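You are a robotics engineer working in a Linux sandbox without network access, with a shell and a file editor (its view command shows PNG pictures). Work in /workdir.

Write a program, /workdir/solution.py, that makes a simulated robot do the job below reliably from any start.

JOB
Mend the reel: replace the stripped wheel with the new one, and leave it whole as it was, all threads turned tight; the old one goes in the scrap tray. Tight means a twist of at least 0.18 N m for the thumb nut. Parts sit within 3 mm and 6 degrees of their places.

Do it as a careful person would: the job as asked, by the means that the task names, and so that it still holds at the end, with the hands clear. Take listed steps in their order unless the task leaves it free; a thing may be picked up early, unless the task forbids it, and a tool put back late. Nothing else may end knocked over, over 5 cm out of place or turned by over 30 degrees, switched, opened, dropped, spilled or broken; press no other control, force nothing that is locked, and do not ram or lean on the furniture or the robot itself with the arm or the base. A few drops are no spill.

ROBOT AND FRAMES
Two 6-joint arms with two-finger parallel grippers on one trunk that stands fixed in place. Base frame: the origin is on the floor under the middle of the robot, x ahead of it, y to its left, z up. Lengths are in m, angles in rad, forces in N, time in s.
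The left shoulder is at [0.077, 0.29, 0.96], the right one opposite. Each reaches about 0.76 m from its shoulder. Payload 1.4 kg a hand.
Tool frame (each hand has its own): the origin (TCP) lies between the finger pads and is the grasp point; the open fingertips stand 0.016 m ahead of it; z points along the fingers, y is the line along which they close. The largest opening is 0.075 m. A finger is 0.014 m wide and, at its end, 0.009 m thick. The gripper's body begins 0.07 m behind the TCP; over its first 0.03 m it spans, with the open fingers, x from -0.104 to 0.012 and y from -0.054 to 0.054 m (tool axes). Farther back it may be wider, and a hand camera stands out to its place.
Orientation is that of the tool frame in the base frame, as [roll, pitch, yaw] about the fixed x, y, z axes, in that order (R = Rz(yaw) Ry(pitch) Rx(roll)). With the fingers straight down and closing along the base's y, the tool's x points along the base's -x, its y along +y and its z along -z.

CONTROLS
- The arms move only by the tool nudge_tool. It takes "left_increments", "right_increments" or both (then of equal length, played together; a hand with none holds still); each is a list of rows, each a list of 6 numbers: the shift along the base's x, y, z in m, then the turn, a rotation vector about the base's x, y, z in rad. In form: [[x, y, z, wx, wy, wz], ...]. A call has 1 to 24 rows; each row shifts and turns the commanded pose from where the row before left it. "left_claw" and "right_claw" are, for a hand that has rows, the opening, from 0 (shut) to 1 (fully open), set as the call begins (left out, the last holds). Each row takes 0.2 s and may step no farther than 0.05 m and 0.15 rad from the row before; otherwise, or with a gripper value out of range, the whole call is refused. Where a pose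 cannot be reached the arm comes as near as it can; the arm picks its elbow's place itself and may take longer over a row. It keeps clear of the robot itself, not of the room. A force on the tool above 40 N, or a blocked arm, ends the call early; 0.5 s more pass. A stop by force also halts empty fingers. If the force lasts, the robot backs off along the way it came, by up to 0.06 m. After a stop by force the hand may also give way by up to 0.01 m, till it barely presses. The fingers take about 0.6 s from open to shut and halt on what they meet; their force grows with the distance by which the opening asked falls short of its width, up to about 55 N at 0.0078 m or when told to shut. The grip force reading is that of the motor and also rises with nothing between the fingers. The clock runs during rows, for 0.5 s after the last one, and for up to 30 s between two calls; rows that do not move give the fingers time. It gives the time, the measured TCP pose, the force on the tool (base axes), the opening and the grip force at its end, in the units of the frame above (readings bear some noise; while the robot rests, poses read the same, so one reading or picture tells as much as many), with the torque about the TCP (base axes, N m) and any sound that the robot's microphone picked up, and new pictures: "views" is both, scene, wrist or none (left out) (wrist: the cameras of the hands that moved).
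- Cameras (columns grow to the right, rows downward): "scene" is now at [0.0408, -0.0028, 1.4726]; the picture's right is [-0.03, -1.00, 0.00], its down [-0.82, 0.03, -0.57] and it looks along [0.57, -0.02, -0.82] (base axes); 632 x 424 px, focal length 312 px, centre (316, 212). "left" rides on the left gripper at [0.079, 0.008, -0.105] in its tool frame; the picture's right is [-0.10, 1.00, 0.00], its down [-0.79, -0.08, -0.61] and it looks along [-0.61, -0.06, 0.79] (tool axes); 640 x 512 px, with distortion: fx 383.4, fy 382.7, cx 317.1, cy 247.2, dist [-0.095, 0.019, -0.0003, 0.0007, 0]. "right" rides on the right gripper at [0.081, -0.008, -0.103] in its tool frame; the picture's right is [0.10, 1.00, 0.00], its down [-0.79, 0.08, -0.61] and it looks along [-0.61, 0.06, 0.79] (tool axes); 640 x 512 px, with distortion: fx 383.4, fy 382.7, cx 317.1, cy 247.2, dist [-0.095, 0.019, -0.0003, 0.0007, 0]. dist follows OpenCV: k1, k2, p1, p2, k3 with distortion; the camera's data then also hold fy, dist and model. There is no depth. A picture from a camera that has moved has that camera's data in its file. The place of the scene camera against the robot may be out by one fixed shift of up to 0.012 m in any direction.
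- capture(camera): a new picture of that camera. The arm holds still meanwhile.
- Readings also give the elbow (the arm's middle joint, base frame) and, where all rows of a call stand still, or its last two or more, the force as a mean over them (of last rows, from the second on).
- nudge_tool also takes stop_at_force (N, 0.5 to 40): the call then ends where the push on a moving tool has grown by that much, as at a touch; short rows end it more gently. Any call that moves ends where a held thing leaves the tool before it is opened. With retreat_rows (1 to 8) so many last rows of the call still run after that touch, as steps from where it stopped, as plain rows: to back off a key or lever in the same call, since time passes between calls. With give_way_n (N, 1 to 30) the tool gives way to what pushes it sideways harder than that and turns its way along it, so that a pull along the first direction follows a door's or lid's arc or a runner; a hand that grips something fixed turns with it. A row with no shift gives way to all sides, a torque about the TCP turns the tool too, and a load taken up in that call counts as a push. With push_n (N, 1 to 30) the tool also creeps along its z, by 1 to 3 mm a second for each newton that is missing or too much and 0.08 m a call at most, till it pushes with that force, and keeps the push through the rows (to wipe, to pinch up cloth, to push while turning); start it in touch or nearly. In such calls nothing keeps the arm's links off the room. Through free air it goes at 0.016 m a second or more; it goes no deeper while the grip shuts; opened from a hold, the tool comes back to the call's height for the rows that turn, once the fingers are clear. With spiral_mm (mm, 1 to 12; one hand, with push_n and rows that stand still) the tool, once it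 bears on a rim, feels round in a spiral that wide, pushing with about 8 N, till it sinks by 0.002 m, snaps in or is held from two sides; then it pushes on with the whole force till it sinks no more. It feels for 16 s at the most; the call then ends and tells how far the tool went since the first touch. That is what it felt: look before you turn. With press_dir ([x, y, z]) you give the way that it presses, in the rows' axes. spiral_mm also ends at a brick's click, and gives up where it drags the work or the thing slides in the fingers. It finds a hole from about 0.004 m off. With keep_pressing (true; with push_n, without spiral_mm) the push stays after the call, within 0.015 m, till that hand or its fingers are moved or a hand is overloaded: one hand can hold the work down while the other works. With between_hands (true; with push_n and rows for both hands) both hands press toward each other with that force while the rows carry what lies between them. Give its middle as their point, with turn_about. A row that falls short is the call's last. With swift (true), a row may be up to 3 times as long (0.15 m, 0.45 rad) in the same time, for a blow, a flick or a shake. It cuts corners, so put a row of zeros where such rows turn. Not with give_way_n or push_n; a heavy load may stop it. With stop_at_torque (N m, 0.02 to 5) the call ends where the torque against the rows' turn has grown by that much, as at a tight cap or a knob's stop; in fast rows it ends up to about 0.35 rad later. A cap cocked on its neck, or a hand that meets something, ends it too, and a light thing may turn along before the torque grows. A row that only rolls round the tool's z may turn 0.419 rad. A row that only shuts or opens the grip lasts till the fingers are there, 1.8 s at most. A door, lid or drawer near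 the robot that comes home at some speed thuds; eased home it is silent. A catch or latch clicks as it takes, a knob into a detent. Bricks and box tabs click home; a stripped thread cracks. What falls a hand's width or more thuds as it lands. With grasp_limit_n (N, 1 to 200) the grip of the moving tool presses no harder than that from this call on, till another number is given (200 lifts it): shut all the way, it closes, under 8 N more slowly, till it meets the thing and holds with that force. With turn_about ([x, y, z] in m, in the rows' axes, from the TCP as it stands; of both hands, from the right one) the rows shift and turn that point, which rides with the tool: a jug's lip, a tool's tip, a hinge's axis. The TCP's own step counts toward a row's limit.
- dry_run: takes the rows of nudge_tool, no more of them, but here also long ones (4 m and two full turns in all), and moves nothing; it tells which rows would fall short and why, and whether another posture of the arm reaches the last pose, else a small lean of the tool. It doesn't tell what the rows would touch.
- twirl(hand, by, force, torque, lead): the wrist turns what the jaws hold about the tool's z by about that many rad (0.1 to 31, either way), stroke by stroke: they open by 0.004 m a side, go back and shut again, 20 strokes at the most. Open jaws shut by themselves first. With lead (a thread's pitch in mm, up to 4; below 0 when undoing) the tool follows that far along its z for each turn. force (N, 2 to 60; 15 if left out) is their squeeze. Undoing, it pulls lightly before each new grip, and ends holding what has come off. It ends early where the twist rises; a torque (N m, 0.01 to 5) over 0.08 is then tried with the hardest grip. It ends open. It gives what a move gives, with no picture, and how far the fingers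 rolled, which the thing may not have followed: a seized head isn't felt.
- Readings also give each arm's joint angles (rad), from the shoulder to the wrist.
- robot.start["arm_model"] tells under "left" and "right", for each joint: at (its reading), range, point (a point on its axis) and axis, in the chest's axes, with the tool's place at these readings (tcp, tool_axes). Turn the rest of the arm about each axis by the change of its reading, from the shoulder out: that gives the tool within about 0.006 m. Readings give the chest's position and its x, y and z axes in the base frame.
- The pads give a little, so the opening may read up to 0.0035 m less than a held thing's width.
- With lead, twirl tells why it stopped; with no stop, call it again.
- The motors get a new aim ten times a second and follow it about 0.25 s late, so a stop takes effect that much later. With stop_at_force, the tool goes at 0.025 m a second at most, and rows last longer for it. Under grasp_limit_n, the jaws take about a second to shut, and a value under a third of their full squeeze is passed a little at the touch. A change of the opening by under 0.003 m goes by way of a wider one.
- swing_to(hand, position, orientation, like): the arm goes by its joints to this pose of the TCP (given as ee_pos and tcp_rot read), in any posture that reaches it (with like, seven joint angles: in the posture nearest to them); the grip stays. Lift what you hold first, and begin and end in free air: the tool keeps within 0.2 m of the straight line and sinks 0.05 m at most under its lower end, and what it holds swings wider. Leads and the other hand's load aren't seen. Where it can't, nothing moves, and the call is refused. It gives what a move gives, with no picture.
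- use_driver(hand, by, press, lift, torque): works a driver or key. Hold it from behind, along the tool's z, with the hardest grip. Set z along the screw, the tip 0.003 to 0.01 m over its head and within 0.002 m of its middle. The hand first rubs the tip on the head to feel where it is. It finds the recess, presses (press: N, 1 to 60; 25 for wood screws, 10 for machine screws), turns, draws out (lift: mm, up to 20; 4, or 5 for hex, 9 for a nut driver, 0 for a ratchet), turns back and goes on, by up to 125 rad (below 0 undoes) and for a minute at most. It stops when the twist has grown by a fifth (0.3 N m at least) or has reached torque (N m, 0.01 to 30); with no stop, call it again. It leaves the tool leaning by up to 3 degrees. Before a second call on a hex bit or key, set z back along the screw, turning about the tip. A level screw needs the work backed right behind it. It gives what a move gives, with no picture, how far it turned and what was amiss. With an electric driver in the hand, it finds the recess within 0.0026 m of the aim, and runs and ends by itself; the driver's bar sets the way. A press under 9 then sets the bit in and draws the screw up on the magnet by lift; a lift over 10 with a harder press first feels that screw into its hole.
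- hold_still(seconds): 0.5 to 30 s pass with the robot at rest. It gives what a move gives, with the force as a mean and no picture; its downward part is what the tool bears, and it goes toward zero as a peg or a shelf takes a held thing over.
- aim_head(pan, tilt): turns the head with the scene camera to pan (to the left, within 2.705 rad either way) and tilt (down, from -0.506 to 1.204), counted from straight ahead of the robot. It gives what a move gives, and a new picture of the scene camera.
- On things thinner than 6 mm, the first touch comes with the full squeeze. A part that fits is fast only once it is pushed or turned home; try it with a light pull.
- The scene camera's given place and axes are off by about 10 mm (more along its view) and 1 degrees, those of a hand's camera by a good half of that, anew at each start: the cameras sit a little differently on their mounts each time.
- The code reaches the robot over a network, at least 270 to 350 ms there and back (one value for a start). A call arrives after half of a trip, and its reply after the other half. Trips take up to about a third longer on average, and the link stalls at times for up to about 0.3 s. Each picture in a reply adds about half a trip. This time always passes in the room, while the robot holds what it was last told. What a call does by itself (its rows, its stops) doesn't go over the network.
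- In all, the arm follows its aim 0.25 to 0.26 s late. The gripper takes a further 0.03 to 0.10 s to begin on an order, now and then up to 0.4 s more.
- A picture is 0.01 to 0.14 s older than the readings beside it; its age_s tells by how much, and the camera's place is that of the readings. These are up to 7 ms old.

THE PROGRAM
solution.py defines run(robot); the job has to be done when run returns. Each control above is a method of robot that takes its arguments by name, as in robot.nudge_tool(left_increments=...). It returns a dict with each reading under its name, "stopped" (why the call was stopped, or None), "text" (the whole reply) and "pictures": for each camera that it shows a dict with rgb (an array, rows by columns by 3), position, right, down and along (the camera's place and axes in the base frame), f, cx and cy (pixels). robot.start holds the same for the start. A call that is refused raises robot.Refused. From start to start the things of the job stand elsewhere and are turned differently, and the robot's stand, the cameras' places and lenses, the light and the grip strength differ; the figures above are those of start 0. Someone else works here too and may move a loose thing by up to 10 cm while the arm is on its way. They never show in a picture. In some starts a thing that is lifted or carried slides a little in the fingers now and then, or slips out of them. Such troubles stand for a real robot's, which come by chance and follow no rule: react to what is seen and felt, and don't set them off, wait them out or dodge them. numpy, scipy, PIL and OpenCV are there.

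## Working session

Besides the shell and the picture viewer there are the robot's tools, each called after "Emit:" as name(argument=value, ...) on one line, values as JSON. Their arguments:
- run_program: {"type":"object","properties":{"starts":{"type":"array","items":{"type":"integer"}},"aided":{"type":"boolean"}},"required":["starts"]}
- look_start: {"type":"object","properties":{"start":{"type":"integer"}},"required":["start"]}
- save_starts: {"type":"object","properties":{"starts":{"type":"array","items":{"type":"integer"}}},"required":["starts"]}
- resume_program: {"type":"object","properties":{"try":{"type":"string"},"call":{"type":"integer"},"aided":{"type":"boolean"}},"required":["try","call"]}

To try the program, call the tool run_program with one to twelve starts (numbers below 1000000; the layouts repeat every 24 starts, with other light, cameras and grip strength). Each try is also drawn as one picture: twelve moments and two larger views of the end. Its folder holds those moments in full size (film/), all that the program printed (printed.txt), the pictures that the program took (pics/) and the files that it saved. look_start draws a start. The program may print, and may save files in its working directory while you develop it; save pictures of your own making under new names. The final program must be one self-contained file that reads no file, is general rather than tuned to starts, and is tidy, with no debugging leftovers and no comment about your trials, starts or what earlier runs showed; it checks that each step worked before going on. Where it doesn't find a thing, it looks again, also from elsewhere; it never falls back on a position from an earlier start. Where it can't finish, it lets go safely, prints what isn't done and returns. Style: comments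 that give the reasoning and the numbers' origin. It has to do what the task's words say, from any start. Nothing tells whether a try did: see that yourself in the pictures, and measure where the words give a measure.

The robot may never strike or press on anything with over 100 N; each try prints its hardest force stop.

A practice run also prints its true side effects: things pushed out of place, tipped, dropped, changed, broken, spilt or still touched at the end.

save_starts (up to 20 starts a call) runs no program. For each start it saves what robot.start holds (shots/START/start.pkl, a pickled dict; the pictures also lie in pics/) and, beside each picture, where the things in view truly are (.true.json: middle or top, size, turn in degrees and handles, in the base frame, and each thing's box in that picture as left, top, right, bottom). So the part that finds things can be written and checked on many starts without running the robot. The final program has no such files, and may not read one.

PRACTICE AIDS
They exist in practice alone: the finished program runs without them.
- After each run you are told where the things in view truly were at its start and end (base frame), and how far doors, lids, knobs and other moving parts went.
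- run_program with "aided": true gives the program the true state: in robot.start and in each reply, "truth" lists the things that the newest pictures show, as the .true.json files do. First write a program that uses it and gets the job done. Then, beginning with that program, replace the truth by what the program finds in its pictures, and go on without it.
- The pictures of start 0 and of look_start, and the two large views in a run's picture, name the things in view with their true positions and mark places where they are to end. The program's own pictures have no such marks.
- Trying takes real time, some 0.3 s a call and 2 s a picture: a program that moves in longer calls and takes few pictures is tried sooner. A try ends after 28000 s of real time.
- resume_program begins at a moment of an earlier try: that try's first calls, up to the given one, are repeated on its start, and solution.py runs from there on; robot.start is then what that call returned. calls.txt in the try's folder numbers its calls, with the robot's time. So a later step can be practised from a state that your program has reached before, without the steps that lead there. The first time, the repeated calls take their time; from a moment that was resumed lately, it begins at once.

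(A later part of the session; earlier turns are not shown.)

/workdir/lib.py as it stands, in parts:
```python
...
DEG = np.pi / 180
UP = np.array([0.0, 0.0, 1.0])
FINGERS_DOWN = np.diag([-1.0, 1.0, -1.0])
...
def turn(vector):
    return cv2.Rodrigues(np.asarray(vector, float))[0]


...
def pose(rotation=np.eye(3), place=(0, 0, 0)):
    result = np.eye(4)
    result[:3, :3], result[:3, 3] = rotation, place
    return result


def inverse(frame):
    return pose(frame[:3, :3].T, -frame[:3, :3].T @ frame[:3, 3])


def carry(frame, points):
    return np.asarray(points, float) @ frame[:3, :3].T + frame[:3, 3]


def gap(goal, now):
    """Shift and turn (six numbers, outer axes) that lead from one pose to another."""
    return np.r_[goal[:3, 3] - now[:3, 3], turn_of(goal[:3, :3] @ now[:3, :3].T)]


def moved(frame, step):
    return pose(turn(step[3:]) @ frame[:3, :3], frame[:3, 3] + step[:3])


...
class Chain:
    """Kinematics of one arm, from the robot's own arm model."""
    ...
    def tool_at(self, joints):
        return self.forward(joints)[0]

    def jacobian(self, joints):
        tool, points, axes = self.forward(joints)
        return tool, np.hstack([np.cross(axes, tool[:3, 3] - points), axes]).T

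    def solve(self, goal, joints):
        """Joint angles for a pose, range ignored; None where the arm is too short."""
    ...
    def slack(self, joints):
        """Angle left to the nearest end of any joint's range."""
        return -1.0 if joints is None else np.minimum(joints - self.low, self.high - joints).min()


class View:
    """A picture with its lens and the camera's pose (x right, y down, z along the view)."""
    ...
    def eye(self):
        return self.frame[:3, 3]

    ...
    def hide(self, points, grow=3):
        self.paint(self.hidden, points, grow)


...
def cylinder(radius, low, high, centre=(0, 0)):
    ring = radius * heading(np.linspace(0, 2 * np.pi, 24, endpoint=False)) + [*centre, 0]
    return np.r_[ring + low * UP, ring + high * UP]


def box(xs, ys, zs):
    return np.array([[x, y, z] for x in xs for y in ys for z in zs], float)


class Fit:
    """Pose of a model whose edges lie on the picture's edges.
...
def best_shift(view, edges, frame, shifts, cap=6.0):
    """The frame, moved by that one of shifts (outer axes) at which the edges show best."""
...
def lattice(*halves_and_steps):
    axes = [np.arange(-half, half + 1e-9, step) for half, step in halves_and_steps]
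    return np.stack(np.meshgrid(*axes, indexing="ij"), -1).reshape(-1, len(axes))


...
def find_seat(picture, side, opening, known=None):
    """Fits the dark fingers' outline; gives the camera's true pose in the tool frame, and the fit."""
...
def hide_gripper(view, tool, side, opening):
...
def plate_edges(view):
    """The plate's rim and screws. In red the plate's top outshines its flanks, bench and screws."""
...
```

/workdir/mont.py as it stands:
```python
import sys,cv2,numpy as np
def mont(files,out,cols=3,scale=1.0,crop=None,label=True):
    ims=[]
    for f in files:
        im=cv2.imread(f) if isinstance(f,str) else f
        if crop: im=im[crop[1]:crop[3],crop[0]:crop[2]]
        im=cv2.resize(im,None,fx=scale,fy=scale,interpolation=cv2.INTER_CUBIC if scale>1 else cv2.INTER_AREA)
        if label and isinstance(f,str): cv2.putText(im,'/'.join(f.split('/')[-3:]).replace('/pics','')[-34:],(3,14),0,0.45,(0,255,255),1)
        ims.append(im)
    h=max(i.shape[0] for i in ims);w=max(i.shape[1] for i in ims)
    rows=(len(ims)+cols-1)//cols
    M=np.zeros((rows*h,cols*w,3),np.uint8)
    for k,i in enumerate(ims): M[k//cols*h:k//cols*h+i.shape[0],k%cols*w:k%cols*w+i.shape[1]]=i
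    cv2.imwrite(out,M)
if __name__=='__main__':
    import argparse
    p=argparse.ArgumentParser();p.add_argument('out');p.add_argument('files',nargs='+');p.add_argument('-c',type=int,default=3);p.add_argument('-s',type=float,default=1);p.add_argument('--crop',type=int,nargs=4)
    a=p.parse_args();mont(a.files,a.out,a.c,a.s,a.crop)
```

View /workdir/v/a.png

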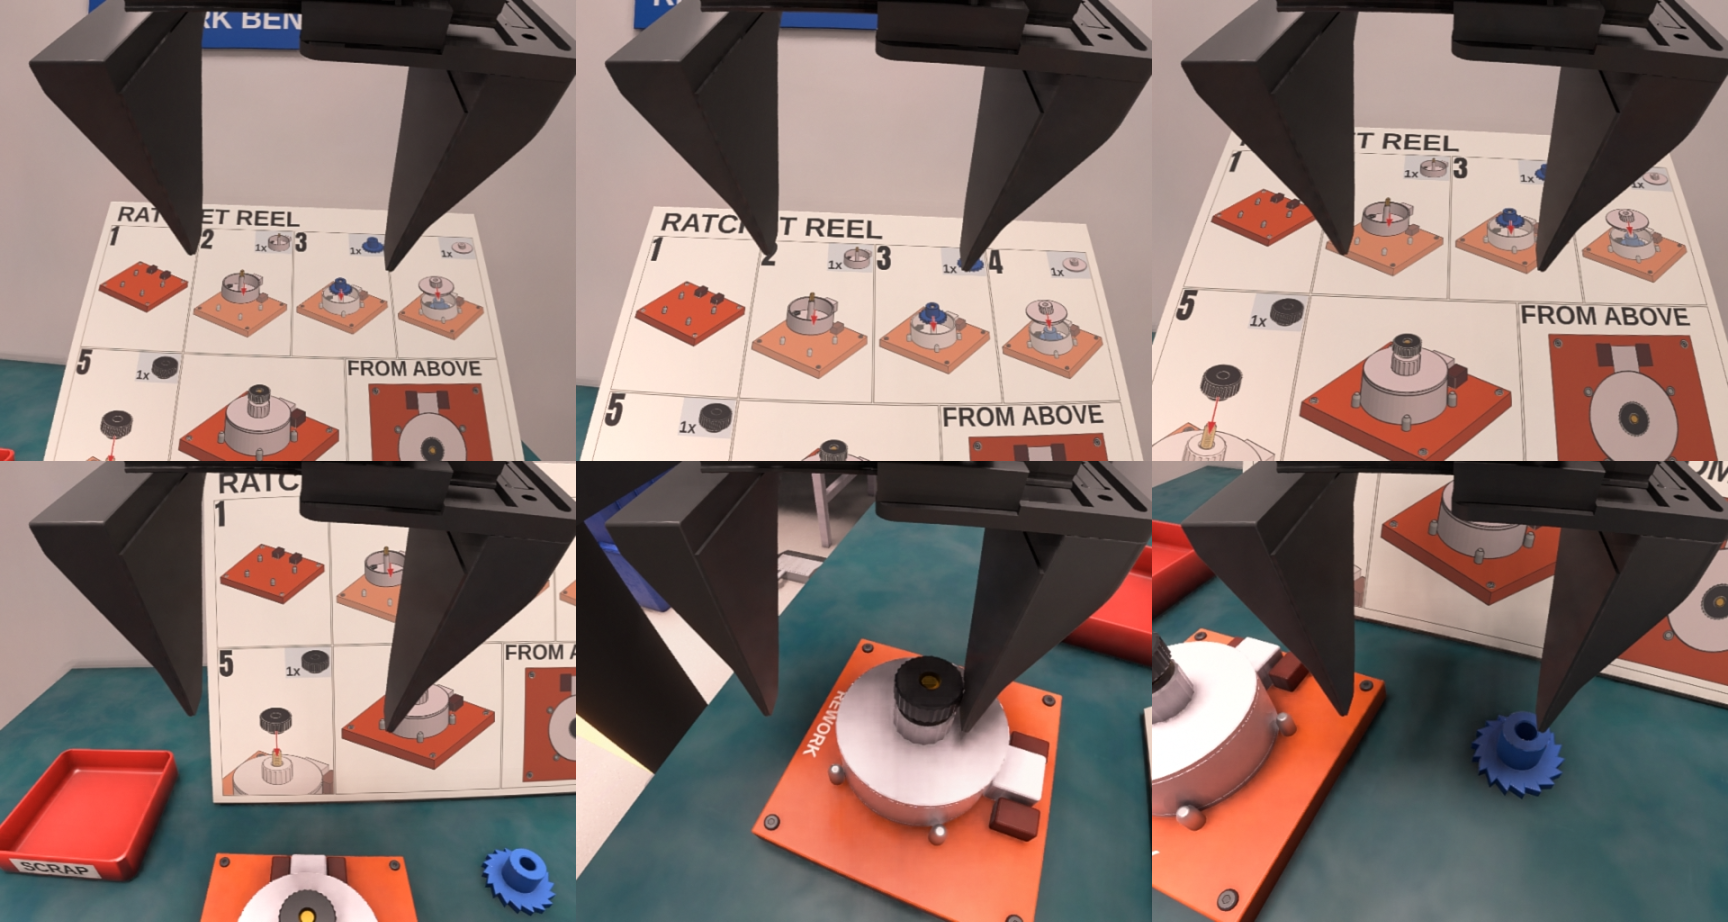

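```bash
mkdir -p /workdir/ex && cd /workdir && cat > ex/arm0.py <<'E'

import pickle
np.set_printoptions(precision=2,suppress=True,linewidth=200)
LOG=[]
def rpose(r,h): return pose(Rotation.from_euler('xyz',r[h+'_tcp_rot']).as_matrix(),r[h+'_ee_pos'])
class Arm:
    PLAY=np.array([5,14,9,5,5,8])*1e-3
    def __init__(s,robot,side,start):
        s.robot,s.side=robot,side; s.chain=Chain(start,side); s.play=np.zeros(6); s.error=np.zeros(6); s.note(robot.start)
        s.seat=find_seat(start['pictures'][side],side,0.075)[0]
    def note(s,r):
        s.reply=r; h=s.side
        q0=np.array(r[h+'_joint angles'])[s.chain.used]; T,J=s.chain.jacobian(q0); w=np.r_[[1/1e-4]*3,[1/6e-4]*3]
        A=np.r_[J*w[:,None],np.eye(6)/7e-4]; b=np.r_[gap(rpose(r,h),T)*w,np.zeros(6)]
        s.q=q0+np.linalg.lstsq(A,b,rcond=None)[0]; s.read=s.chain.tool_at(s.q); s.width=r[h+'_width']
    @property
    def tool(s): return moved(s.read,s.error)
    def call(s,name,**k):
        r=getattr(s.robot,name)(**k); LOG.append((name,s.side,k,r,s.error.copy()))
        if s.side+'_ee_pos' in r: s.note(r)
        if r['stopped'] or name!='nudge_tool' or 'push_n' in k: print(len(LOG),name,r['stopped'],[l for l in r['text'].split('\n') if not l.startswith(('left_','right_','chest','head','clock'))])
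        return r
    def rows(s,rows,claw=None,**k):
        kw={s.side+'_increments':[[float(x) for x in r] for r in rows]}
        if claw is not None: kw[s.side+'_claw']=claw
        q0=s.q; aim=s.chain.tool_at(s.q+s.play)
        r=s.call('nudge_tool',**kw,**k)
        for row in rows: aim=moved(aim,np.array(row,float))
        qa=s.chain.solve(aim,s.q)
        if qa is not None: s.play=np.clip(qa-s.q,-s.PLAY,s.PLAY)
        return r
    def go(s,goal,step=0.025,rest=1,**k):
        g=gap(moved(goal,-s.error),s.read)
        n=int(max(np.ceil(np.linalg.norm(g[:3])/step),np.ceil(np.linalg.norm(g[3:])/0.1),2))
        q=s.q; play=s.play.copy(); aim=s.chain.tool_at(q+play); rows=[]; last=q.copy()
        for i in range(1,n+1):
            q=s.chain.solve(moved(s.read,g*i/n),q)
            mv=np.abs(q-last)>0.0006
            play=np.where(mv,np.sign(q-last)*s.PLAY,play); last=np.where(mv,q,last)
            nxt=s.chain.tool_at(last+play); rows.append(gap(nxt,aim)); aim=nxt
        rows+= [np.zeros(6)]*rest
        while len(rows)>24: s.rows(rows[:24]); rows=rows[24:]
        return s.rows(rows,**k)
    def settle(s,goal,n=4,tol=0.0005,**k):
        for i in range(n):
            s.go(goal,**k); g=gap(goal,s.tool); print('  settle',g[:3]*1000,g[3:]/DEG)
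            if np.linalg.norm(g[:3])<tol and np.linalg.norm(g[3:])<0.5*DEG: break
    def jaws(s,w,**k):
        return s.rows([np.zeros(6)]*4,claw=w/0.075,**k)
    def look(s):
        r=s.call('capture',camera=s.side); LOG[-1]=LOG[-1]+(s.reply,)
        v=View(r['pictures'][s.side],s.tool@s.seat); return v
    def fix(s,jig,wide=False):
        v=s.look(); hide_gripper(v,s.tool,s.side,s.width); E=plate_edges(v); best=None
        for yaw in ((-6,-3,0,3,6) if wide else (0,)):
            g=jig@pose(turn([0,0,yaw*DEG]))
            st=best_shift(v,E,g,lattice((0.025,0.001),(0.025,0.001),(0.015,0.005)) if wide else lattice((0.004,0.001),(0.004,0.001),(0.004,0.002)))
            f=Fit(v,lambda fr:E,jig,[0.02]*3+[0.08]*3,(12,8,5,3) if wide else (6,4,3),start=st)
            if best is None or f.count>best.count: best=f
        f=best
        v.hide(carry(f.frame,cylinder(0.041,0.014,0.047)));v.hide(carry(f.frame,cylinder(0.014,0.04,0.077)));v.hide(carry(f.frame,box((0.04,0.064),(-.027,.027),(0.014,0.034))))
        f=Fit(v,lambda fr:E,jig,[0.02]*3+[0.08]*3,(3,2,2),start=f.frame)
        if f.count>30: s.error=gap(jig@inverse(f.frame)@s.tool,s.read)
        LOG[-1]=LOG[-1]+(s.tool@s.seat,)
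        print('fix',f.count,round(f.share,2),s.error[:3]*1000,s.error[3:]/DEG)
def at(p,yaw,R=FINGERS_DOWN): return pose(turn([0,0,yaw])@R,p)
E
cat > ex/e1.py <<'E'
def run(robot):
    try: job(robot)
    finally: pickle.dump((robot.start,LOG),open('log.pkl','wb'))
def job(robot):
    c=np.array([t for t in robot.start['truth'] if t['name']=='reel lid'][0]['centre']); c[2]=0
    jig=pose(place=[c[0],c[1],.74])
    h='left' if c[1]>0 else 'right'; sg=1 if h=='left' else -1
    A={k:Arm(robot,k,robot.start) for k in ('left','right')}
    A['left'].go(at([0.28,0.35,1.0],0)); A['right'].note(A['left'].reply); A['right'].go(at([0.28,-0.35,1.0],0),views='scene')
    a=A[h]; az=np.arctan2(c[1]-sg*0.3,c[0]-0.06); yaw=az+sg*60*DEG
    a.go(at([0.35,sg*0.25,0.92],yaw))
    a.go(at(c+0.87*UP,yaw)); a.fix(jig,True)
    a.settle(at(c+0.85*UP,yaw)); a.fix(jig); a.jaws(0.045)
    a.settle(at(c+0.8205*UP,yaw)); a.fix(jig)
    a.settle(at(c+0.8205*UP,yaw)); a.fix(jig)
    for k in range(3):
        r=a.call('twirl',hand=h,by=-12.0,force=25,lead=-1.0); print(a.tool[:3,3]*1000,a.width,r[h+'_force'],[ (t['name'],t.get('centre'),t.get('yaw')) for t in r.get('truth',[])])
        a.fix(jig); print([ (t['name'],t.get('centre'),t.get('yaw')) for t in LOG[-1][3].get('truth',[])])
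        if a.width<0.029: break
    a.go(moved(a.tool,np.r_[0,0,0.03,0,0,0])); a.fix(jig)
E
cat lib.py ex/arm0.py ex/e1.py > solution.py
```

```text
(no output)
```

Emit:
run_program(starts=[5], aided=true)

```text
start 5: the program ran to its end; ended at 203 s after 28 calls; force stops 0; side effects: reel nut is still touched; picture: runs/009_start5/film.png
truly, at the start (base frame, m): reel case middle [0.401, -0.17, 0.785], turned -90.0 degrees; new wheel middle [0.386, -0.32, 0.752], turned 152.0 degrees; reel lid middle [0.39, -0.17, 0.79], turned -90.0 degrees; thumb nut middle [0.39, -0.17, 0.809], turned -90.0 degrees; scrap tray top [0.5, 0.02, 0.744], turned -90.0 degrees; scrap tray middle [0.5, 0.02, 0.755], turned -90.0 degrees; leaflet middle [0.651, -0.281, 0.873], turned -100.0 degrees
truly, at the end (base frame, m): reel case middle [0.399, -0.17, 0.81], turned -90.0 degrees; new wheel middle [0.386, -0.32, 0.752], turned 152.0 degrees; reel lid middle [0.388, -0.171, 0.816], turned 14.0 degrees; thumb nut middle [0.388, -0.17, 0.835], turned 36.0 degrees; scrap tray top [0.5, 0.02, 0.744], turned -90.0 degrees; scrap tray middle [0.5, 0.02, 0.755], turned -90.0 degrees; leaflet middle [0.651, -0.281, 0.873], turned -100.0 degrees
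3 [-0.88  0.28  1.47] [ 0.69 -1.12  2.61]
21 twirl None ['fingers rolled: -2.147', 'strokes: 4']
[ 389.36 -175.96  815.47] 0.0751 [1.0, 0.3, -0.5] [('reel case', [0.401, -0.17, 0.785], -90.0), ('new wheel', [0.386, -0.32, 0.752], 152.0), ('reel lid', [0.39, -0.17, 0.79], 8.0), ('thumb nut', [0.39, -0.17, 0.81], 33.0), ('scrap tray', None, -90.0), ('scrap tray', [0.5, 0.02, 0.755], -90.0), ('leaflet', [0.651, -0.281, 0.873], -100.0)]
22 capture None ['taken']
fix 90 0.92 [0.63 5.57 2.02] [ 1.02 -0.98  2.78]
[('reel case', [0.401, -0.17, 0.785], -90.0), ('new wheel', [0.386, -0.32, 0.752], 152.0), ('reel lid', [0.39, -0.17, 0.79], 8.0), ('thumb nut', [0.39, -0.17, 0.81], 33.0), ('scrap tray', None, -90.0), ('scrap tray', [0.5, 0.02, 0.755], -90.0), ('leaflet', [0.651, -0.281, 0.873], -100.0)]
23 twirl None ['fingers rolled: -0.052', 'strokes: 3']
[ 379.5  -181.74  807.52] 0.0747 [-1.2, -1.8, 7.8] [('reel case', [0.402, -0.17, 0.785], -90.0), ('new wheel', [0.386, -0.32, 0.752], 152.0), ('reel lid', [0.392, -0.169, 0.791], 9.0), ('thumb nut', [0.392, -0.169, 0.81], 34.0), ('scrap tray', None, -90.0), ('scrap tray', [0.5, 0.02, 0.755], -90.0), ('leaflet', [0.651, -0.281, 0.873], -100.0)]
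24 capture None ['taken']
fix 86 0.91 [1.07 2.74 2.31] [ 0.79 -0.87  2.35]
[('reel case', [0.402, -0.17, 0.785], -90.0), ('new wheel', [0.386, -0.32, 0.752], 152.0), ('reel lid', [0.392, -0.169, 0.791], 9.0), ('thumb nut', [0.392, -0.169, 0.81], 34.0), ('scrap tray', None, -90.0), ('scrap tray', [0.5, 0.02, 0.755], -90.0), ('leaflet', [0.651, -0.281, 0.873], -100.0)]
25 twirl the arm has no room for the strokes ['fingers rolled: -0.052', 'strokes: 3', 'stopped: the arm has no room for the strokes']
[ 389.9  -170.09  805.61] 0.0266 [1.2, -0.9, -0.6] [('reel case', [0.402, -0.169, 0.785], -90.0), ('new wheel', [0.386, -0.32, 0.752], 152.0), ('reel lid', [0.391, -0.17, 0.791], 14.0), ('thumb nut', [0.392, -0.169, 0.81], 36.0), ('scrap tray', None, -90.0), ('scrap tray', [0.5, 0.02, 0.755], -90.0), ('leaflet', [0.651, -0.281, 0.873], -100.0)]
26 capture None ['taken']
fix 80 0.92 [1.17 3.95 2.  ] [ 1.04 -0.9   2.47]
[('reel case', [0.402, -0.169, 0.785], -90.0), ('new wheel', [0.386, -0.32, 0.752], 152.0), ('reel lid', [0.391, -0.17, 0.791], 14.0), ('thumb nut', [0.392, -0.169, 0.81], 36.0), ('scrap tray', None, -90.0), ('scrap tray', [0.5, 0.02, 0.755], -90.0), ('leaflet', [0.651, -0.281, 0.873], -100.0)]
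28 capture None ['taken']
fix 72 0.82 [0.98 4.18 1.56] [ 1.13 -0.84  2.45]
```

```bash
cd /workdir && cat runs/009_start5/printed.txt | cut -c1-200; cat runs/009_start5/calls.txt | cut -c1-200
```

```text
5 capture None ['taken']
fix 103 1.0 [-1.03 -0.3   2.08] [ 0.73 -1.19  2.57]
  settle [-2.95  0.6   0.62] [0.03 0.5  0.04]
  settle [ 1.2  -0.8   1.36] [ 0.15 -0.12  0.31]
  settle [-0.17  0.59  0.04] [-0.02  0.12  0.32]
  settle [ 1.14 -1.29 -0.53] [ 0.02 -0.17 -0.1 ]
10 capture None ['taken']
fix 103 0.98 [-0.55 -0.24  1.8 ] [ 0.75 -1.1   2.5 ]
  settle [ 0.14  0.81 -0.67] [-0.07 -0.12 -0.21]
  settle [ 0.65 -0.7   1.78] [ 0.08  0.05 -0.2 ]
  settle [-0.42 -0.17  0.09] [-0.06  0.06  0.19]
15 capture None ['taken']
fix 95 0.95 [-1.44  0.91  1.36] [ 0.64 -1.05  2.82]
  settle [ 0.09 -0.68  0.37] [ 0.08  0.08 -0.16]
  settle [-0.41 -0.23 -0.44] [ 0.01  0.17 -0.05]
  settle [-1.26  0.9  -0.92] [-0.02  0.03  0.14]
  settle [-0.18 -0.31  0.02] [-0.04  0.07 -0.12]
20 capture None ['taken']
fix 92 0.93 [-0.88  0.28  1.47] [ 0.69 -1.12  2.61]
21 twirl None ['fingers rolled: -2.147', 'strokes: 4']
[ 389.36 -175.96  815.47] 0.0751 [1.0, 0.3, -0.5] [('reel case', [0.401, -0.17, 0.785], -90.0), ('new wheel', [0.386, -0.32, 0.752], 152.0), ('reel lid', [0.39, -0.17, 0.79], 8.0), ('thumb nut', [0.39
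22 capture None ['taken']
fix 90 0.92 [0.63 5.57 2.02] [ 1.02 -0.98  2.78]
[('reel case', [0.401, -0.17, 0.785], -90.0), ('new wheel', [0.386, -0.32, 0.752], 152.0), ('reel lid', [0.39, -0.17, 0.79], 8.0), ('thumb nut', [0.39, -0.17, 0.81], 33.0), ('scrap tray', None, -90.0)
23 twirl None ['fingers rolled: -0.052', 'strokes: 3']
[ 379.5  -181.74  807.52] 0.0747 [-1.2, -1.8, 7.8] [('reel case', [0.402, -0.17, 0.785], -90.0), ('new wheel', [0.386, -0.32, 0.752], 152.0), ('reel lid', [0.392, -0.169, 0.791], 9.0), ('thumb nut', [
24 capture None ['taken']
fix 86 0.91 [1.07 2.74 2.31] [ 0.79 -0.87  2.35]
[('reel case', [0.402, -0.17, 0.785], -90.0), ('new wheel', [0.386, -0.32, 0.752], 152.0), ('reel lid', [0.392, -0.169, 0.791], 9.0), ('thumb nut', [0.392, -0.169, 0.81], 34.0), ('scrap tray', None, -
25 twirl the arm has no room for the strokes ['fingers rolled: -0.052', 'strokes: 3', 'stopped: the arm has no room for the strokes']
[ 389.9  -170.09  805.61] 0.0266 [1.2, -0.9, -0.6] [('reel case', [0.402, -0.169, 0.785], -90.0), ('new wheel', [0.386, -0.32, 0.752], 152.0), ('reel lid', [0.391, -0.17, 0.791], 14.0), ('thumb nut', 
26 capture None ['taken']
fix 80 0.92 [1.17 3.95 2.  ] [ 1.04 -0.9   2.47]
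[('reel case', [0.402, -0.169, 0.785], -90.0), ('new wheel', [0.386, -0.32, 0.752], 152.0), ('reel lid', [0.391, -0.17, 0.791], 14.0), ('thumb nut', [0.392, -0.169, 0.81], 36.0), ('scrap tray', None, 
28 capture None ['taken']
fix 72 0.82 [0.98 4.18 1.56] [ 1.13 -0.84  2.45]
1 5.0 s nudge_tool
2 7.0 s nudge_tool
3 9.7 s nudge_tool
4 11.8 s nudge_tool
5 12.1 s capture
6 16.8 s nudge_tool
7 18.2 s nudge_tool
8 19.8 s nudge_tool
9 21.3 s nudge_tool
10 21.7 s capture
11 23.9 s nudge_tool
12 25.4 s nudge_tool
13 26.9 s nudge_tool
14 28.4 s nudge_tool
15 28.8 s capture
16 30.5 s nudge_tool
17 32.0 s nudge_tool
18 33.5 s nudge_tool
19 35.0 s nudge_tool
20 35.4 s capture
21 100.1 s twirl
22 100.5 s capture
23 171.9 s twirl
24 172.3 s capture
25 200.6 s twirl
26 200.9 s capture
27 202.7 s nudge_tool
28 203.1 s capture
```

View /workdir/runs/009_start5/film.png

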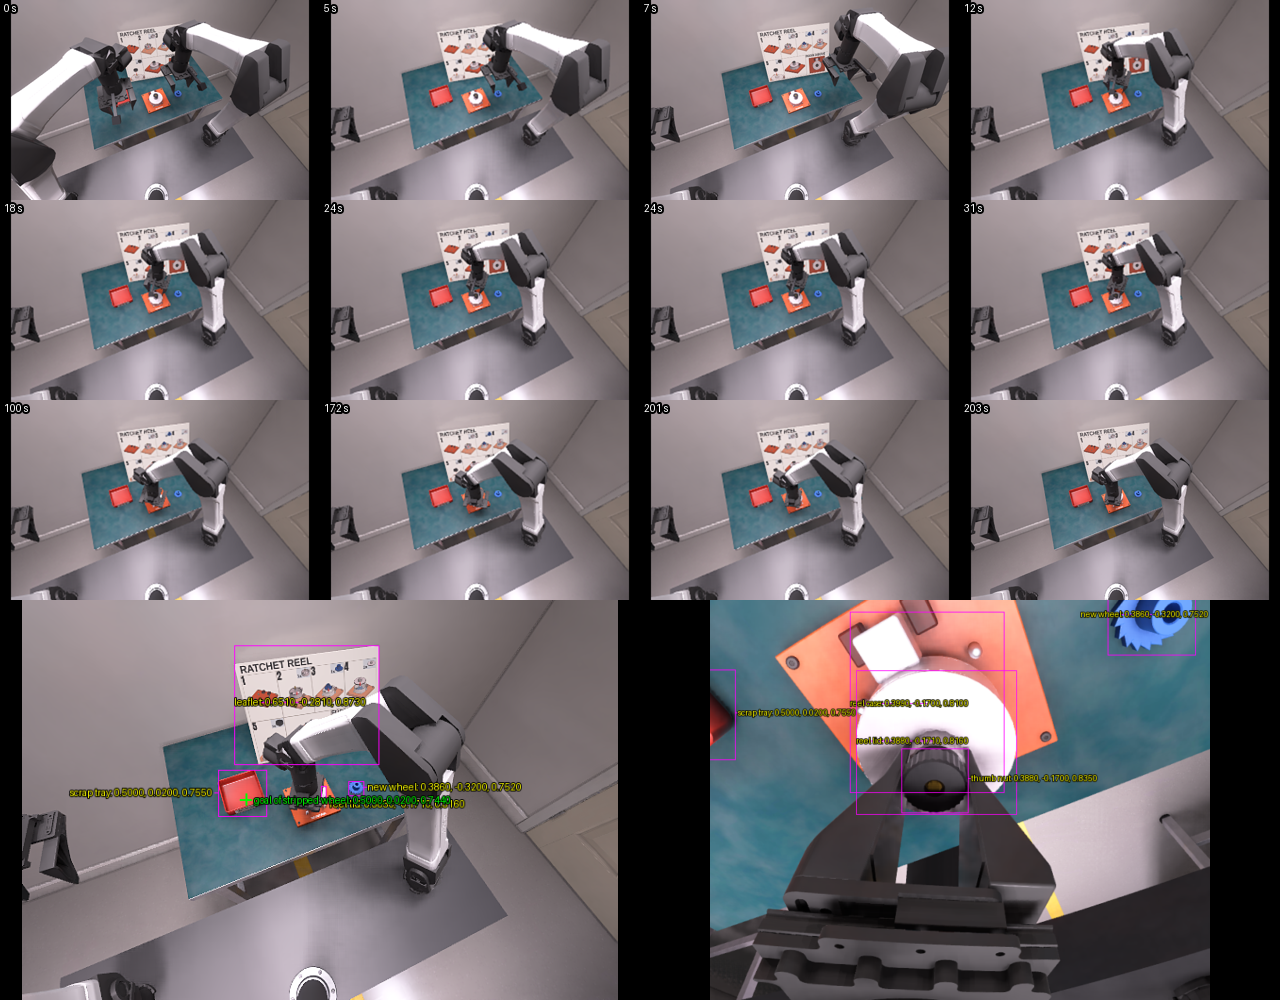

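```bash
cd /workdir && python - <<'E'
s=open('ex/arm0.py').read()
s=s.replace('''    def go(s,goal,step=0.025,rest=1,**k):
        g=gap(moved(goal,-s.error),s.read)
        n=int(max(np.ceil(np.linalg.norm(g[:3])/step),np.ceil(np.linalg.norm(g[3:])/0.1),2))
        q=s.q; play=s.play.copy(); aim=s.chain.tool_at(q+play); rows=[]; last=q.copy()
        for i in range(1,n+1):
            q=s.chain.solve(moved(s.read,g*i/n),q)
''','''    def go(s,goal,step=0.025,**k):
        g=gap(goal,s.tool)
        n=int(max(np.ceil(np.linalg.norm(g[:3])/step),np.ceil(np.linalg.norm(g[3:])/0.1),2))
        return s.path([moved(s.tool,g*i/n) for i in range(1,n+1)],**k)
    def path(s,poses,rest=1,wait=0,**k):
        q=s.q; play=s.play.copy(); aim=s.chain.tool_at(q+play); rows=[np.zeros(6)]*wait; last=q.copy()
        for p in poses:
            q=s.chain.solve(moved(p,-s.error),q)
            if s.chain.slack(q)<0.01: print('slack',q)
''')
s=s.replace("PLAY=np.array([5,14,9,5,5,8])*1e-3","PLAY=np.array([4,11,7,4,4,6])*1e-3")
s=s.replace("if r['stopped'] or name!='nudge_tool' or","if r['stopped'] or name not in ('nudge_tool','capture') or")
s+='''
def grip(p,yaw,lean,reach=0.0095):
    R=turn([0,0,yaw])@turn([0,-lean,0])@FINGERS_DOWN
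    return pose(R,np.asarray(p)-R@[0,0,reach])
def tr(r,names=('reel case','reel lid','thumb nut','stripped wheel','new wheel')): return [(t['name'][-5:],t.get('centre'),t.get('yaw'),t.get('tilt')) for t in r.get('truth',[]) if t['name'] in names]
def run(robot):
    try: job(robot)
    finally: pickle.dump((robot.start,LOG),open('log.pkl','wb'))
'''
open('ex/arm0.py','w').write(s)
E
cat > ex/e1.py <<'E'
def job(robot):
    c=np.array([t for t in robot.start['truth'] if t['name']=='reel lid'][0]['centre']); c[2]=0
    jig=pose(place=[c[0],c[1],.74])
    h='left' if c[1]>0 else 'right'; sg=1 if h=='left' else -1
    A={k:Arm(robot,k,robot.start) for k in ('left','right')}
    A['left'].go(at([0.28,0.35,1.0],0)); A['right'].note(A['left'].reply); A['right'].go(at([0.28,-0.35,1.0],0),views='scene')
    a=A[h]; az=np.arctan2(c[1]-sg*0.3,c[0]-0.06); L=15*DEG; y0=az-65*DEG; y1=az+65*DEG
    a.go(grip([0.35,sg*0.25,0.92],y0,L))
    a.go(grip(c+0.86*UP,y0,L)); a.fix(jig,True)
    a.settle(grip(c+0.84*UP,y0,L),2); a.fix(jig); a.jaws(0.042)
    z=0.8115
    for k in range(12):
        a.settle(grip(c+z*UP,y0,L),1); a.fix(jig); print(k,tr(LOG[-1][3]))
        a.settle(grip(c+z*UP,y0,L),2,tol=0.001)
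        r=a.jaws(0,grasp_limit_n=30); t0=r[h+'_ft_torque']
        r=a.path([grip(c+z*UP,y,L) for y in np.linspace(y0,y1,22)[1:]],rest=2)
        g=gap(grip(c+z*UP,y1,L),a.tool); print('turned',g[:3]*1000,g[3:]/DEG,a.width,r[h+'_finger_force'],r[h+'_force'],t0,r[h+'_ft_torque'])
        a.fix(jig); T=tr(LOG[-1][3]); print(k,T); z=[t[1][2] for t in T if t[0]=='b nut'][0]+0.002
        a.jaws(0.042,grasp_limit_n=200)
        a.path([grip(c+z*UP,y,L) for y in np.linspace(y1,y0,22)[1:]])
        if z>0.824: break
E
cat lib.py ex/arm0.py ex/e1.py > solution.py
```

```text
(no output)
```

Emit:
run_program(starts=[5], aided=true)

```text
start 5: the program ran to its end; ended at 273 s after 115 calls; force stops 0; side effects: none; picture: runs/010_start5/film.png
truly, at the start (base frame, m): reel case middle [0.401, -0.17, 0.785], turned -90.0 degrees; new wheel middle [0.386, -0.32, 0.752], turned 152.0 degrees; reel lid middle [0.39, -0.17, 0.79], turned -90.0 degrees; thumb nut middle [0.39, -0.17, 0.809], turned -90.0 degrees; scrap tray top [0.5, 0.02, 0.744], turned -90.0 degrees; scrap tray middle [0.5, 0.02, 0.755], turned -90.0 degrees; leaflet middle [0.651, -0.281, 0.873], turned -100.0 degrees
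truly, at the end (base frame, m): reel case middle [0.402, -0.17, 0.785], turned -89.0 degrees; new wheel middle [0.386, -0.32, 0.752], turned 152.0 degrees; reel lid middle [0.391, -0.17, 0.79], turned -88.0 degrees; thumb nut middle [0.391, -0.17, 0.815], turned 19.0 degrees; scrap tray top [0.5, 0.02, 0.744], turned -90.0 degrees; scrap tray middle [0.5, 0.02, 0.755], turned -90.0 degrees; leaflet middle [0.651, -0.281, 0.873], turned -100.0 degrees
 [-0.15  0.32 -0.11] [-0.07  0.08  0.16]
turned [ 3.88  1.55 -0.69] [ 0.1  -1.32  0.91] 0.0266 30.5 [-5.4, -1.0, 0.9] [-0.07, 0.0, -0.01] [-0.02, -0.03, -0.06]
fix 62 1.0 [1.53 2.96 2.41] [ 0.55 -1.87  2.74]
8 [(' case', [0.401, -0.171, 0.785], -89.0, 0), ('wheel', [0.386, -0.32, 0.752], 152.0, 0), ('l lid', [0.39, -0.171, 0.791], -88.0, 0), ('b nut', [0.39, -0.171, 0.814], -8.0, 0)]
  settle [-3.28  0.44  1.92] [ 0.47 -0.24  0.11]
fix 63 0.89 [-2.33  2.05  1.75] [ 0.39 -0.5   2.76]
9 [(' case', [0.402, -0.171, 0.785], -89.0, 0), ('wheel', [0.386, -0.32, 0.752], 152.0, 0), ('l lid', [0.39, -0.171, 0.79], -88.0, 0), ('b nut', [0.391, -0.171, 0.813], -8.0, 0)]
  settle [1.92 1.36 2.08] [ 0.5  -0.35 -0.03]
  settle [-0.91  1.11  0.48] [-0.02  0.2   0.37]
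turned [ 4.02  1.43 -0.22] [ 0.05 -1.28  0.39] 0.0262 25.9 [-2.8, -1.1, 0.2] [-0.03, 0.08, 0.04] [-0.04, -0.06, -0.04]
fix 63 1.0 [1.68 2.59 2.39] [ 0.62 -1.82  2.75]
9 [(' case', [0.401, -0.171, 0.785], -88.0, 0), ('wheel', [0.386, -0.32, 0.752], 152.0, 0), ('l lid', [0.39, -0.171, 0.791], -88.0, 0), ('b nut', [0.39, -0.171, 0.814], 122.0, 0)]
  settle [-2.81 -0.84 -0.54] [ 0.67 -0.03 -0.14]
fix 64 0.9 [-2.26  1.56  1.85] [ 0.4  -0.43  2.6 ]
10 [(' case', [0.401, -0.171, 0.785], -88.0, 0), ('wheel', [0.386, -0.32, 0.752], 152.0, 0), ('l lid', [0.39, -0.171, 0.79], -88.0, 0), ('b nut', [0.39, -0.171, 0.814], 122.0, 0)]
  settle [2.6  0.79 2.24] [ 0.17 -0.51 -0.04]
  settle [1.68 0.71 1.76] [ 0.13 -0.31 -0.06]
turned [ 3.59  2.64 -0.73] [ 0.48 -1.46  0.66] 0.0259 31.0 [-5.1, -1.5, -0.1] [-0.04, 0.02, -0.03] [-0.05, -0.03, -0.05]
fix 63 1.0 [1.64 2.75 2.25] [ 0.53 -1.83  2.74]
10 [(' case', [0.401, -0.17, 0.785], -89.0, 0), ('wheel', [0.386, -0.32, 0.752], 152.0, 0), ('l lid', [0.39, -0.17, 0.791], -88.0, 0), ('b nut', [0.391, -0.17, 0.815], -110.0, 0)]
  settle [0.25 0.24 4.72] [ 0.98 -0.76  0.01]
fix 66 0.9 [-2.65  2.17  1.62] [ 0.38 -0.38  2.75]
11 [(' case', [0.401, -0.17, 0.785], -89.0, 0), ('wheel', [0.386, -0.32, 0.752], 152.0, 0), ('l lid', [0.39, -0.17, 0.79], -88.0, 0), ('b nut', [0.391, -0.171, 0.814], -110.0, 0)]
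  settle [ 0.39 -0.68 -0.44] [ 0.18 -0.13 -0.02]
turned [ 3.92  2.08 -0.69] [ 0.18 -1.29  0.81] 0.0262 30.4 [-4.5, -0.9, -0.2] [0.01, 0.01, -0.04] [0.0, 0.04, -0.05]
fix 62 1.0 [1.7  1.98 2.2 ] [ 0.54 -1.86  2.61]
11 [(' case', [0.402, -0.17, 0.785], -89.0, 0), ('wheel', [0.386, -0.32, 0.752], 152.0, 0), ('l lid', [0.391, -0.17, 0.791], -88.0, 0), ('b nut', [0.391, -0.17, 0.815], 19.0, 0)]
```

```bash
cd /workdir && cat runs/010_start5/printed.txt | sed -e "s/('wheel', \[0.386, -0.32, 0.752\], 152.0, 0), //" | cut -c1-200 | head -70; ls runs/010_start5/pics/*.png | tail -5; python - <<'E'
import cv2,glob
from mont import mont
fs=sorted(glob.glob('runs/010_start5/pics/*right.png'))
mont([cv2.rotate(cv2.imread(f),cv2.ROTATE_180) for f in (fs[2],fs[3],fs[4],fs[-2],fs[-1])],'v/a.png',3,0.9)
E
```

```text
fix 88 0.97 [-2.22  0.72  2.17] [ 0.46 -0.54  2.61]
  settle [-3.46 -0.26 -0.19] [-0.26  0.76  0.35]
  settle [-1.46 -1.43 -0.31] [-0.19  0.42  0.06]
fix 88 0.96 [-1.89  0.55  2.05] [ 0.46 -0.54  2.56]
  settle [-0.6  -0.16 -2.1 ] [-0.11  0.29  0.17]
fix 63 0.9 [-1.98  1.41  2.27] [ 0.39 -0.52  2.65]
0 [(' case', [0.401, -0.17, 0.785], -90.0, 0), ('l lid', [0.39, -0.17, 0.79], -90.0, 0), ('b nut', [0.39, -0.17, 0.809], -90.0, 0)]
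  settle [1.44 0.53 1.82] [ 0.28 -0.37 -0.01]
  settle [ 0.18 -0.74  1.13] [ 0.13 -0.14 -0.1 ]
turned [1.81 1.97 0.13] [ 0.47 -1.3   0.42] 0.0257 25.8 [-3.6, 0.2, -0.3] [-0.01, 0.02, -0.02] [-0.09, -0.05, -0.06]
fix 63 0.98 [1.78 2.53 2.4 ] [ 0.5  -1.78  2.72]
0 [(' case', [0.403, -0.17, 0.785], -89.0, 0), ('l lid', [0.392, -0.17, 0.791], -89.0, 0), ('b nut', [0.392, -0.17, 0.81], 40.0, 0)]
  settle [-2.98 -0.25  1.04] [ 0.42 -0.11  0.22]
fix 64 0.9 [-2.29  2.02  1.73] [ 0.31 -0.46  2.68]
1 [(' case', [0.403, -0.17, 0.785], -89.0, 0), ('l lid', [0.392, -0.17, 0.79], -90.0, 0), ('b nut', [0.392, -0.17, 0.81], 40.0, 0)]
  settle [1.96 1.08 2.67] [ 0.29 -0.67  0.04]
  settle [ 0.15 -1.25 -0.47] [-0.01  0.14 -0.25]
turned [ 3.37  1.8  -1.13] [-0.15 -1.14  0.8 ] 0.0261 25.9 [-0.1, -0.2, 0.5] [0.08, -0.01, 0.05] [-0.05, 0.09, -0.13]
fix 61 0.98 [1.62 2.64 2.19] [ 0.52 -1.79  2.67]
1 [(' case', [0.402, -0.17, 0.785], -89.0, 0), ('l lid', [0.391, -0.17, 0.791], -89.0, 0), ('b nut', [0.391, -0.17, 0.811], 169.0, 0)]
  settle [-1.31 -1.19  2.2 ] [ 0.3  -0.12  0.06]
fix 66 0.9 [-2.25  1.52  1.76] [ 0.4  -0.4   2.72]
2 [(' case', [0.402, -0.17, 0.785], -89.0, 0), ('l lid', [0.391, -0.17, 0.79], -89.0, 0), ('b nut', [0.391, -0.17, 0.81], 169.0, 0)]
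  settle [0.64 1.21 0.58] [ 0.48 -0.29  0.05]
  settle [-0.35  0.67  0.1 ] [0.12 0.28 0.02]
turned [ 4.    2.02 -0.29] [ 0.23 -1.27  0.52] 0.0265 25.9 [-3.8, -1.2, -0.1] [-0.01, 0.02, -0.02] [0.01, -0.01, -0.1]
fix 60 0.95 [1.92 2.36 2.3 ] [ 0.51 -1.75  2.6 ]
2 [(' case', [0.401, -0.171, 0.785], -89.0, 0), ('l lid', [0.391, -0.171, 0.791], -89.0, 0), ('b nut', [0.39, -0.171, 0.811], -62.0, 0)]
  settle [-0.45  0.28  3.09] [ 0.75 -0.4  -0.26]
fix 65 0.89 [-2.16  1.52  1.64] [ 0.32 -0.45  2.72]
3 [(' case', [0.401, -0.171, 0.785], -89.0, 0), ('l lid', [0.39, -0.171, 0.79], -89.0, 0), ('b nut', [0.39, -0.171, 0.811], -62.0, 0)]
  settle [-0.04  0.14  0.66] [ 0.21 -0.21  0.17]
turned [ 4.13  2.73 -0.43] [ 0.83 -1.17  0.78] 0.0258 31.8 [-4.0, -1.0, 1.0] [-0.09, 0.15, 0.07] [-0.06, -0.01, -0.08]
fix 63 1.0 [1.92 2.51 2.34] [ 0.44 -1.8   2.69]
3 [(' case', [0.401, -0.171, 0.785], -89.0, 1), ('l lid', [0.39, -0.171, 0.791], -89.0, 1), ('b nut', [0.39, -0.171, 0.812], 67.0, 1)]
  settle [-2.96 -2.65 -0.09] [ 0.64  0.17 -0.15]
fix 65 0.89 [-2.55  2.55  1.87] [ 0.42 -0.4   2.82]
4 [(' case', [0.401, -0.171, 0.785], -89.0, 0), ('l lid', [0.39, -0.171, 0.79], -89.0, 0), ('b nut', [0.39, -0.171, 0.811], 67.0, 0)]
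  settle [2.42 1.25 3.32] [ 0.12 -0.27  0.2 ]
  settle [3.1  0.17 1.78] [ 0.19 -0.47 -0.07]
turned [4.51 3.   0.45] [ 0.34 -1.34  0.4 ] 0.0263 30.5 [-5.2, -1.1, -0.5] [0.02, -0.05, -0.03] [-0.02, -0.03, -0.09]
fix 63 0.98 [1.5  2.92 2.32] [ 0.62 -1.84  2.71]
4 [(' case', [0.401, -0.171, 0.785], -88.0, 0), ('l lid', [0.39, -0.171, 0.791], -89.0, 0), ('b nut', [0.39, -0.171, 0.812], -164.0, 0)]
  settle [-1.72  0.88  2.62] [ 0.74 -0.2   0.03]
fix 63 0.89 [-2.33  1.28  1.84] [ 0.37 -0.46  2.66]
5 [(' case', [0.401, -0.171, 0.785], -88.0, 0), ('l lid', [0.39, -0.171, 0.79], -89.0, 0), ('b nut', [0.39, -0.171, 0.812], -164.0, 0)]
  settle [0.45 0.04 2.29] [ 0.19 -0.31 -0.09]
  settle [-0.86  0.28 -0.34] [-0.02  0.14  0.16]
turned [ 4.1   2.07 -1.33] [ 0.32 -1.09  0.22] 0.0264 30.5 [-4.7, -0.5, 0.9] [-0.07, 0.0, -0.04] [-0.01, -0.05, -0.08]
fix 62 0.98 [1.77 2.37 2.45] [ 0.49 -1.8   2.66]
5 [(' case', [0.401, -0.171, 0.785], -89.0, 0), ('l lid', [0.39, -0.171, 0.791], -89.0, 0), ('b nut', [0.39, -0.171, 0.812], -34.0, 0)]
  settle [-2.88 -2.36 -0.88] [ 0.45 -0.11 -0.13]
fix 65 0.92 [-2.24  1.78  1.81] [ 0.35 -0.54  2.72]
6 [(' case', [0.401, -0.171, 0.785], -89.0, 0), ('l lid', [0.39, -0.171, 0.79], -89.0, 0), ('b nut', [0.39, -0.171, 0.812], -34.0, 0)]
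  settle [2.19 0.4  4.08] [ 0.36 -0.7  -0.14]
  settle [-0.7  -0.32 -0.47] [-0.25  0.54  0.08]
turned [ 2.31  1.68 -2.02] [-0.07 -1.88  0.55] 0.0261 26.1 [-2.4, -0.3, 0.1] [-0.05, 0.04, 0.0] [-0.07, -0.05, -0.04]
fix 60 0.95 [1.52 2.2  2.16] [ 0.58 -1.92  2.63]
6 [(' case', [0.402, -0.17, 0.785], -89.0, 0), ('l lid', [0.391, -0.17, 0.791], -89.0, 0), ('b nut', [0.392, -0.17, 0.813], 94.0, 0)]
  settle [-1.84  0.92  4.64] [ 0.99 -0.43  0.01]
fix 63 0.9 [-2.11  1.42  1.71] [ 0.35 -0.44  2.63]
7 [(' case', [0.402, -0.17, 0.785], -89.0, 0), ('l lid', [0.391, -0.17, 0.79], -89.0, 0), ('b nut', [0.391, -0.17, 0.813], 94.0, 0)]
  settle [0.6  0.33 1.3 ] [ 0.27 -0.45  0.24]
  settle [ 0.21  0.18 -0.94] [-0.21  0.13  0.06]
turned [ 4.36  2.05 -1.43] [ 0.7  -1.4   0.81] 0.0261 26.1 [-3.3, -2.1, 0.3] [-0.02, 0.02, 0.06] [-0.01, 0.03, -0.03]
fix 62 0.97 [1.9  1.4  2.48] [ 0.55 -1.87  2.6 ]
7 [(' case', [0.401, -0.17, 0.786], -89.0, 1), ('l lid', [0.39, -0.171, 0.791], -88.0, 1), ('b nut', [0.39, -0.17, 0.814], -137.0, 1)]
  settle [ 1.49 -0.3   6.01] [ 0.98 -0.98 -0.56]
fix 69 0.92 [-2.6   2.38  1.55] [ 0.36 -0.39  2.83]
8 [(' case', [0.401, -0.17, 0.785], -89.0, 0), ('l lid', [0.39, -0.171, 0.79], -88.0, 0), ('b nut', [0.39, -0.171, 0.813], -137.0, 0)]
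runs/010_start5/pics/121_right.png
runs/010_start5/pics/126_right.png
runs/010_start5/pics/132_right.png
runs/010_start5/pics/137_right.png
runs/010_start5/pics/141_right.png
```

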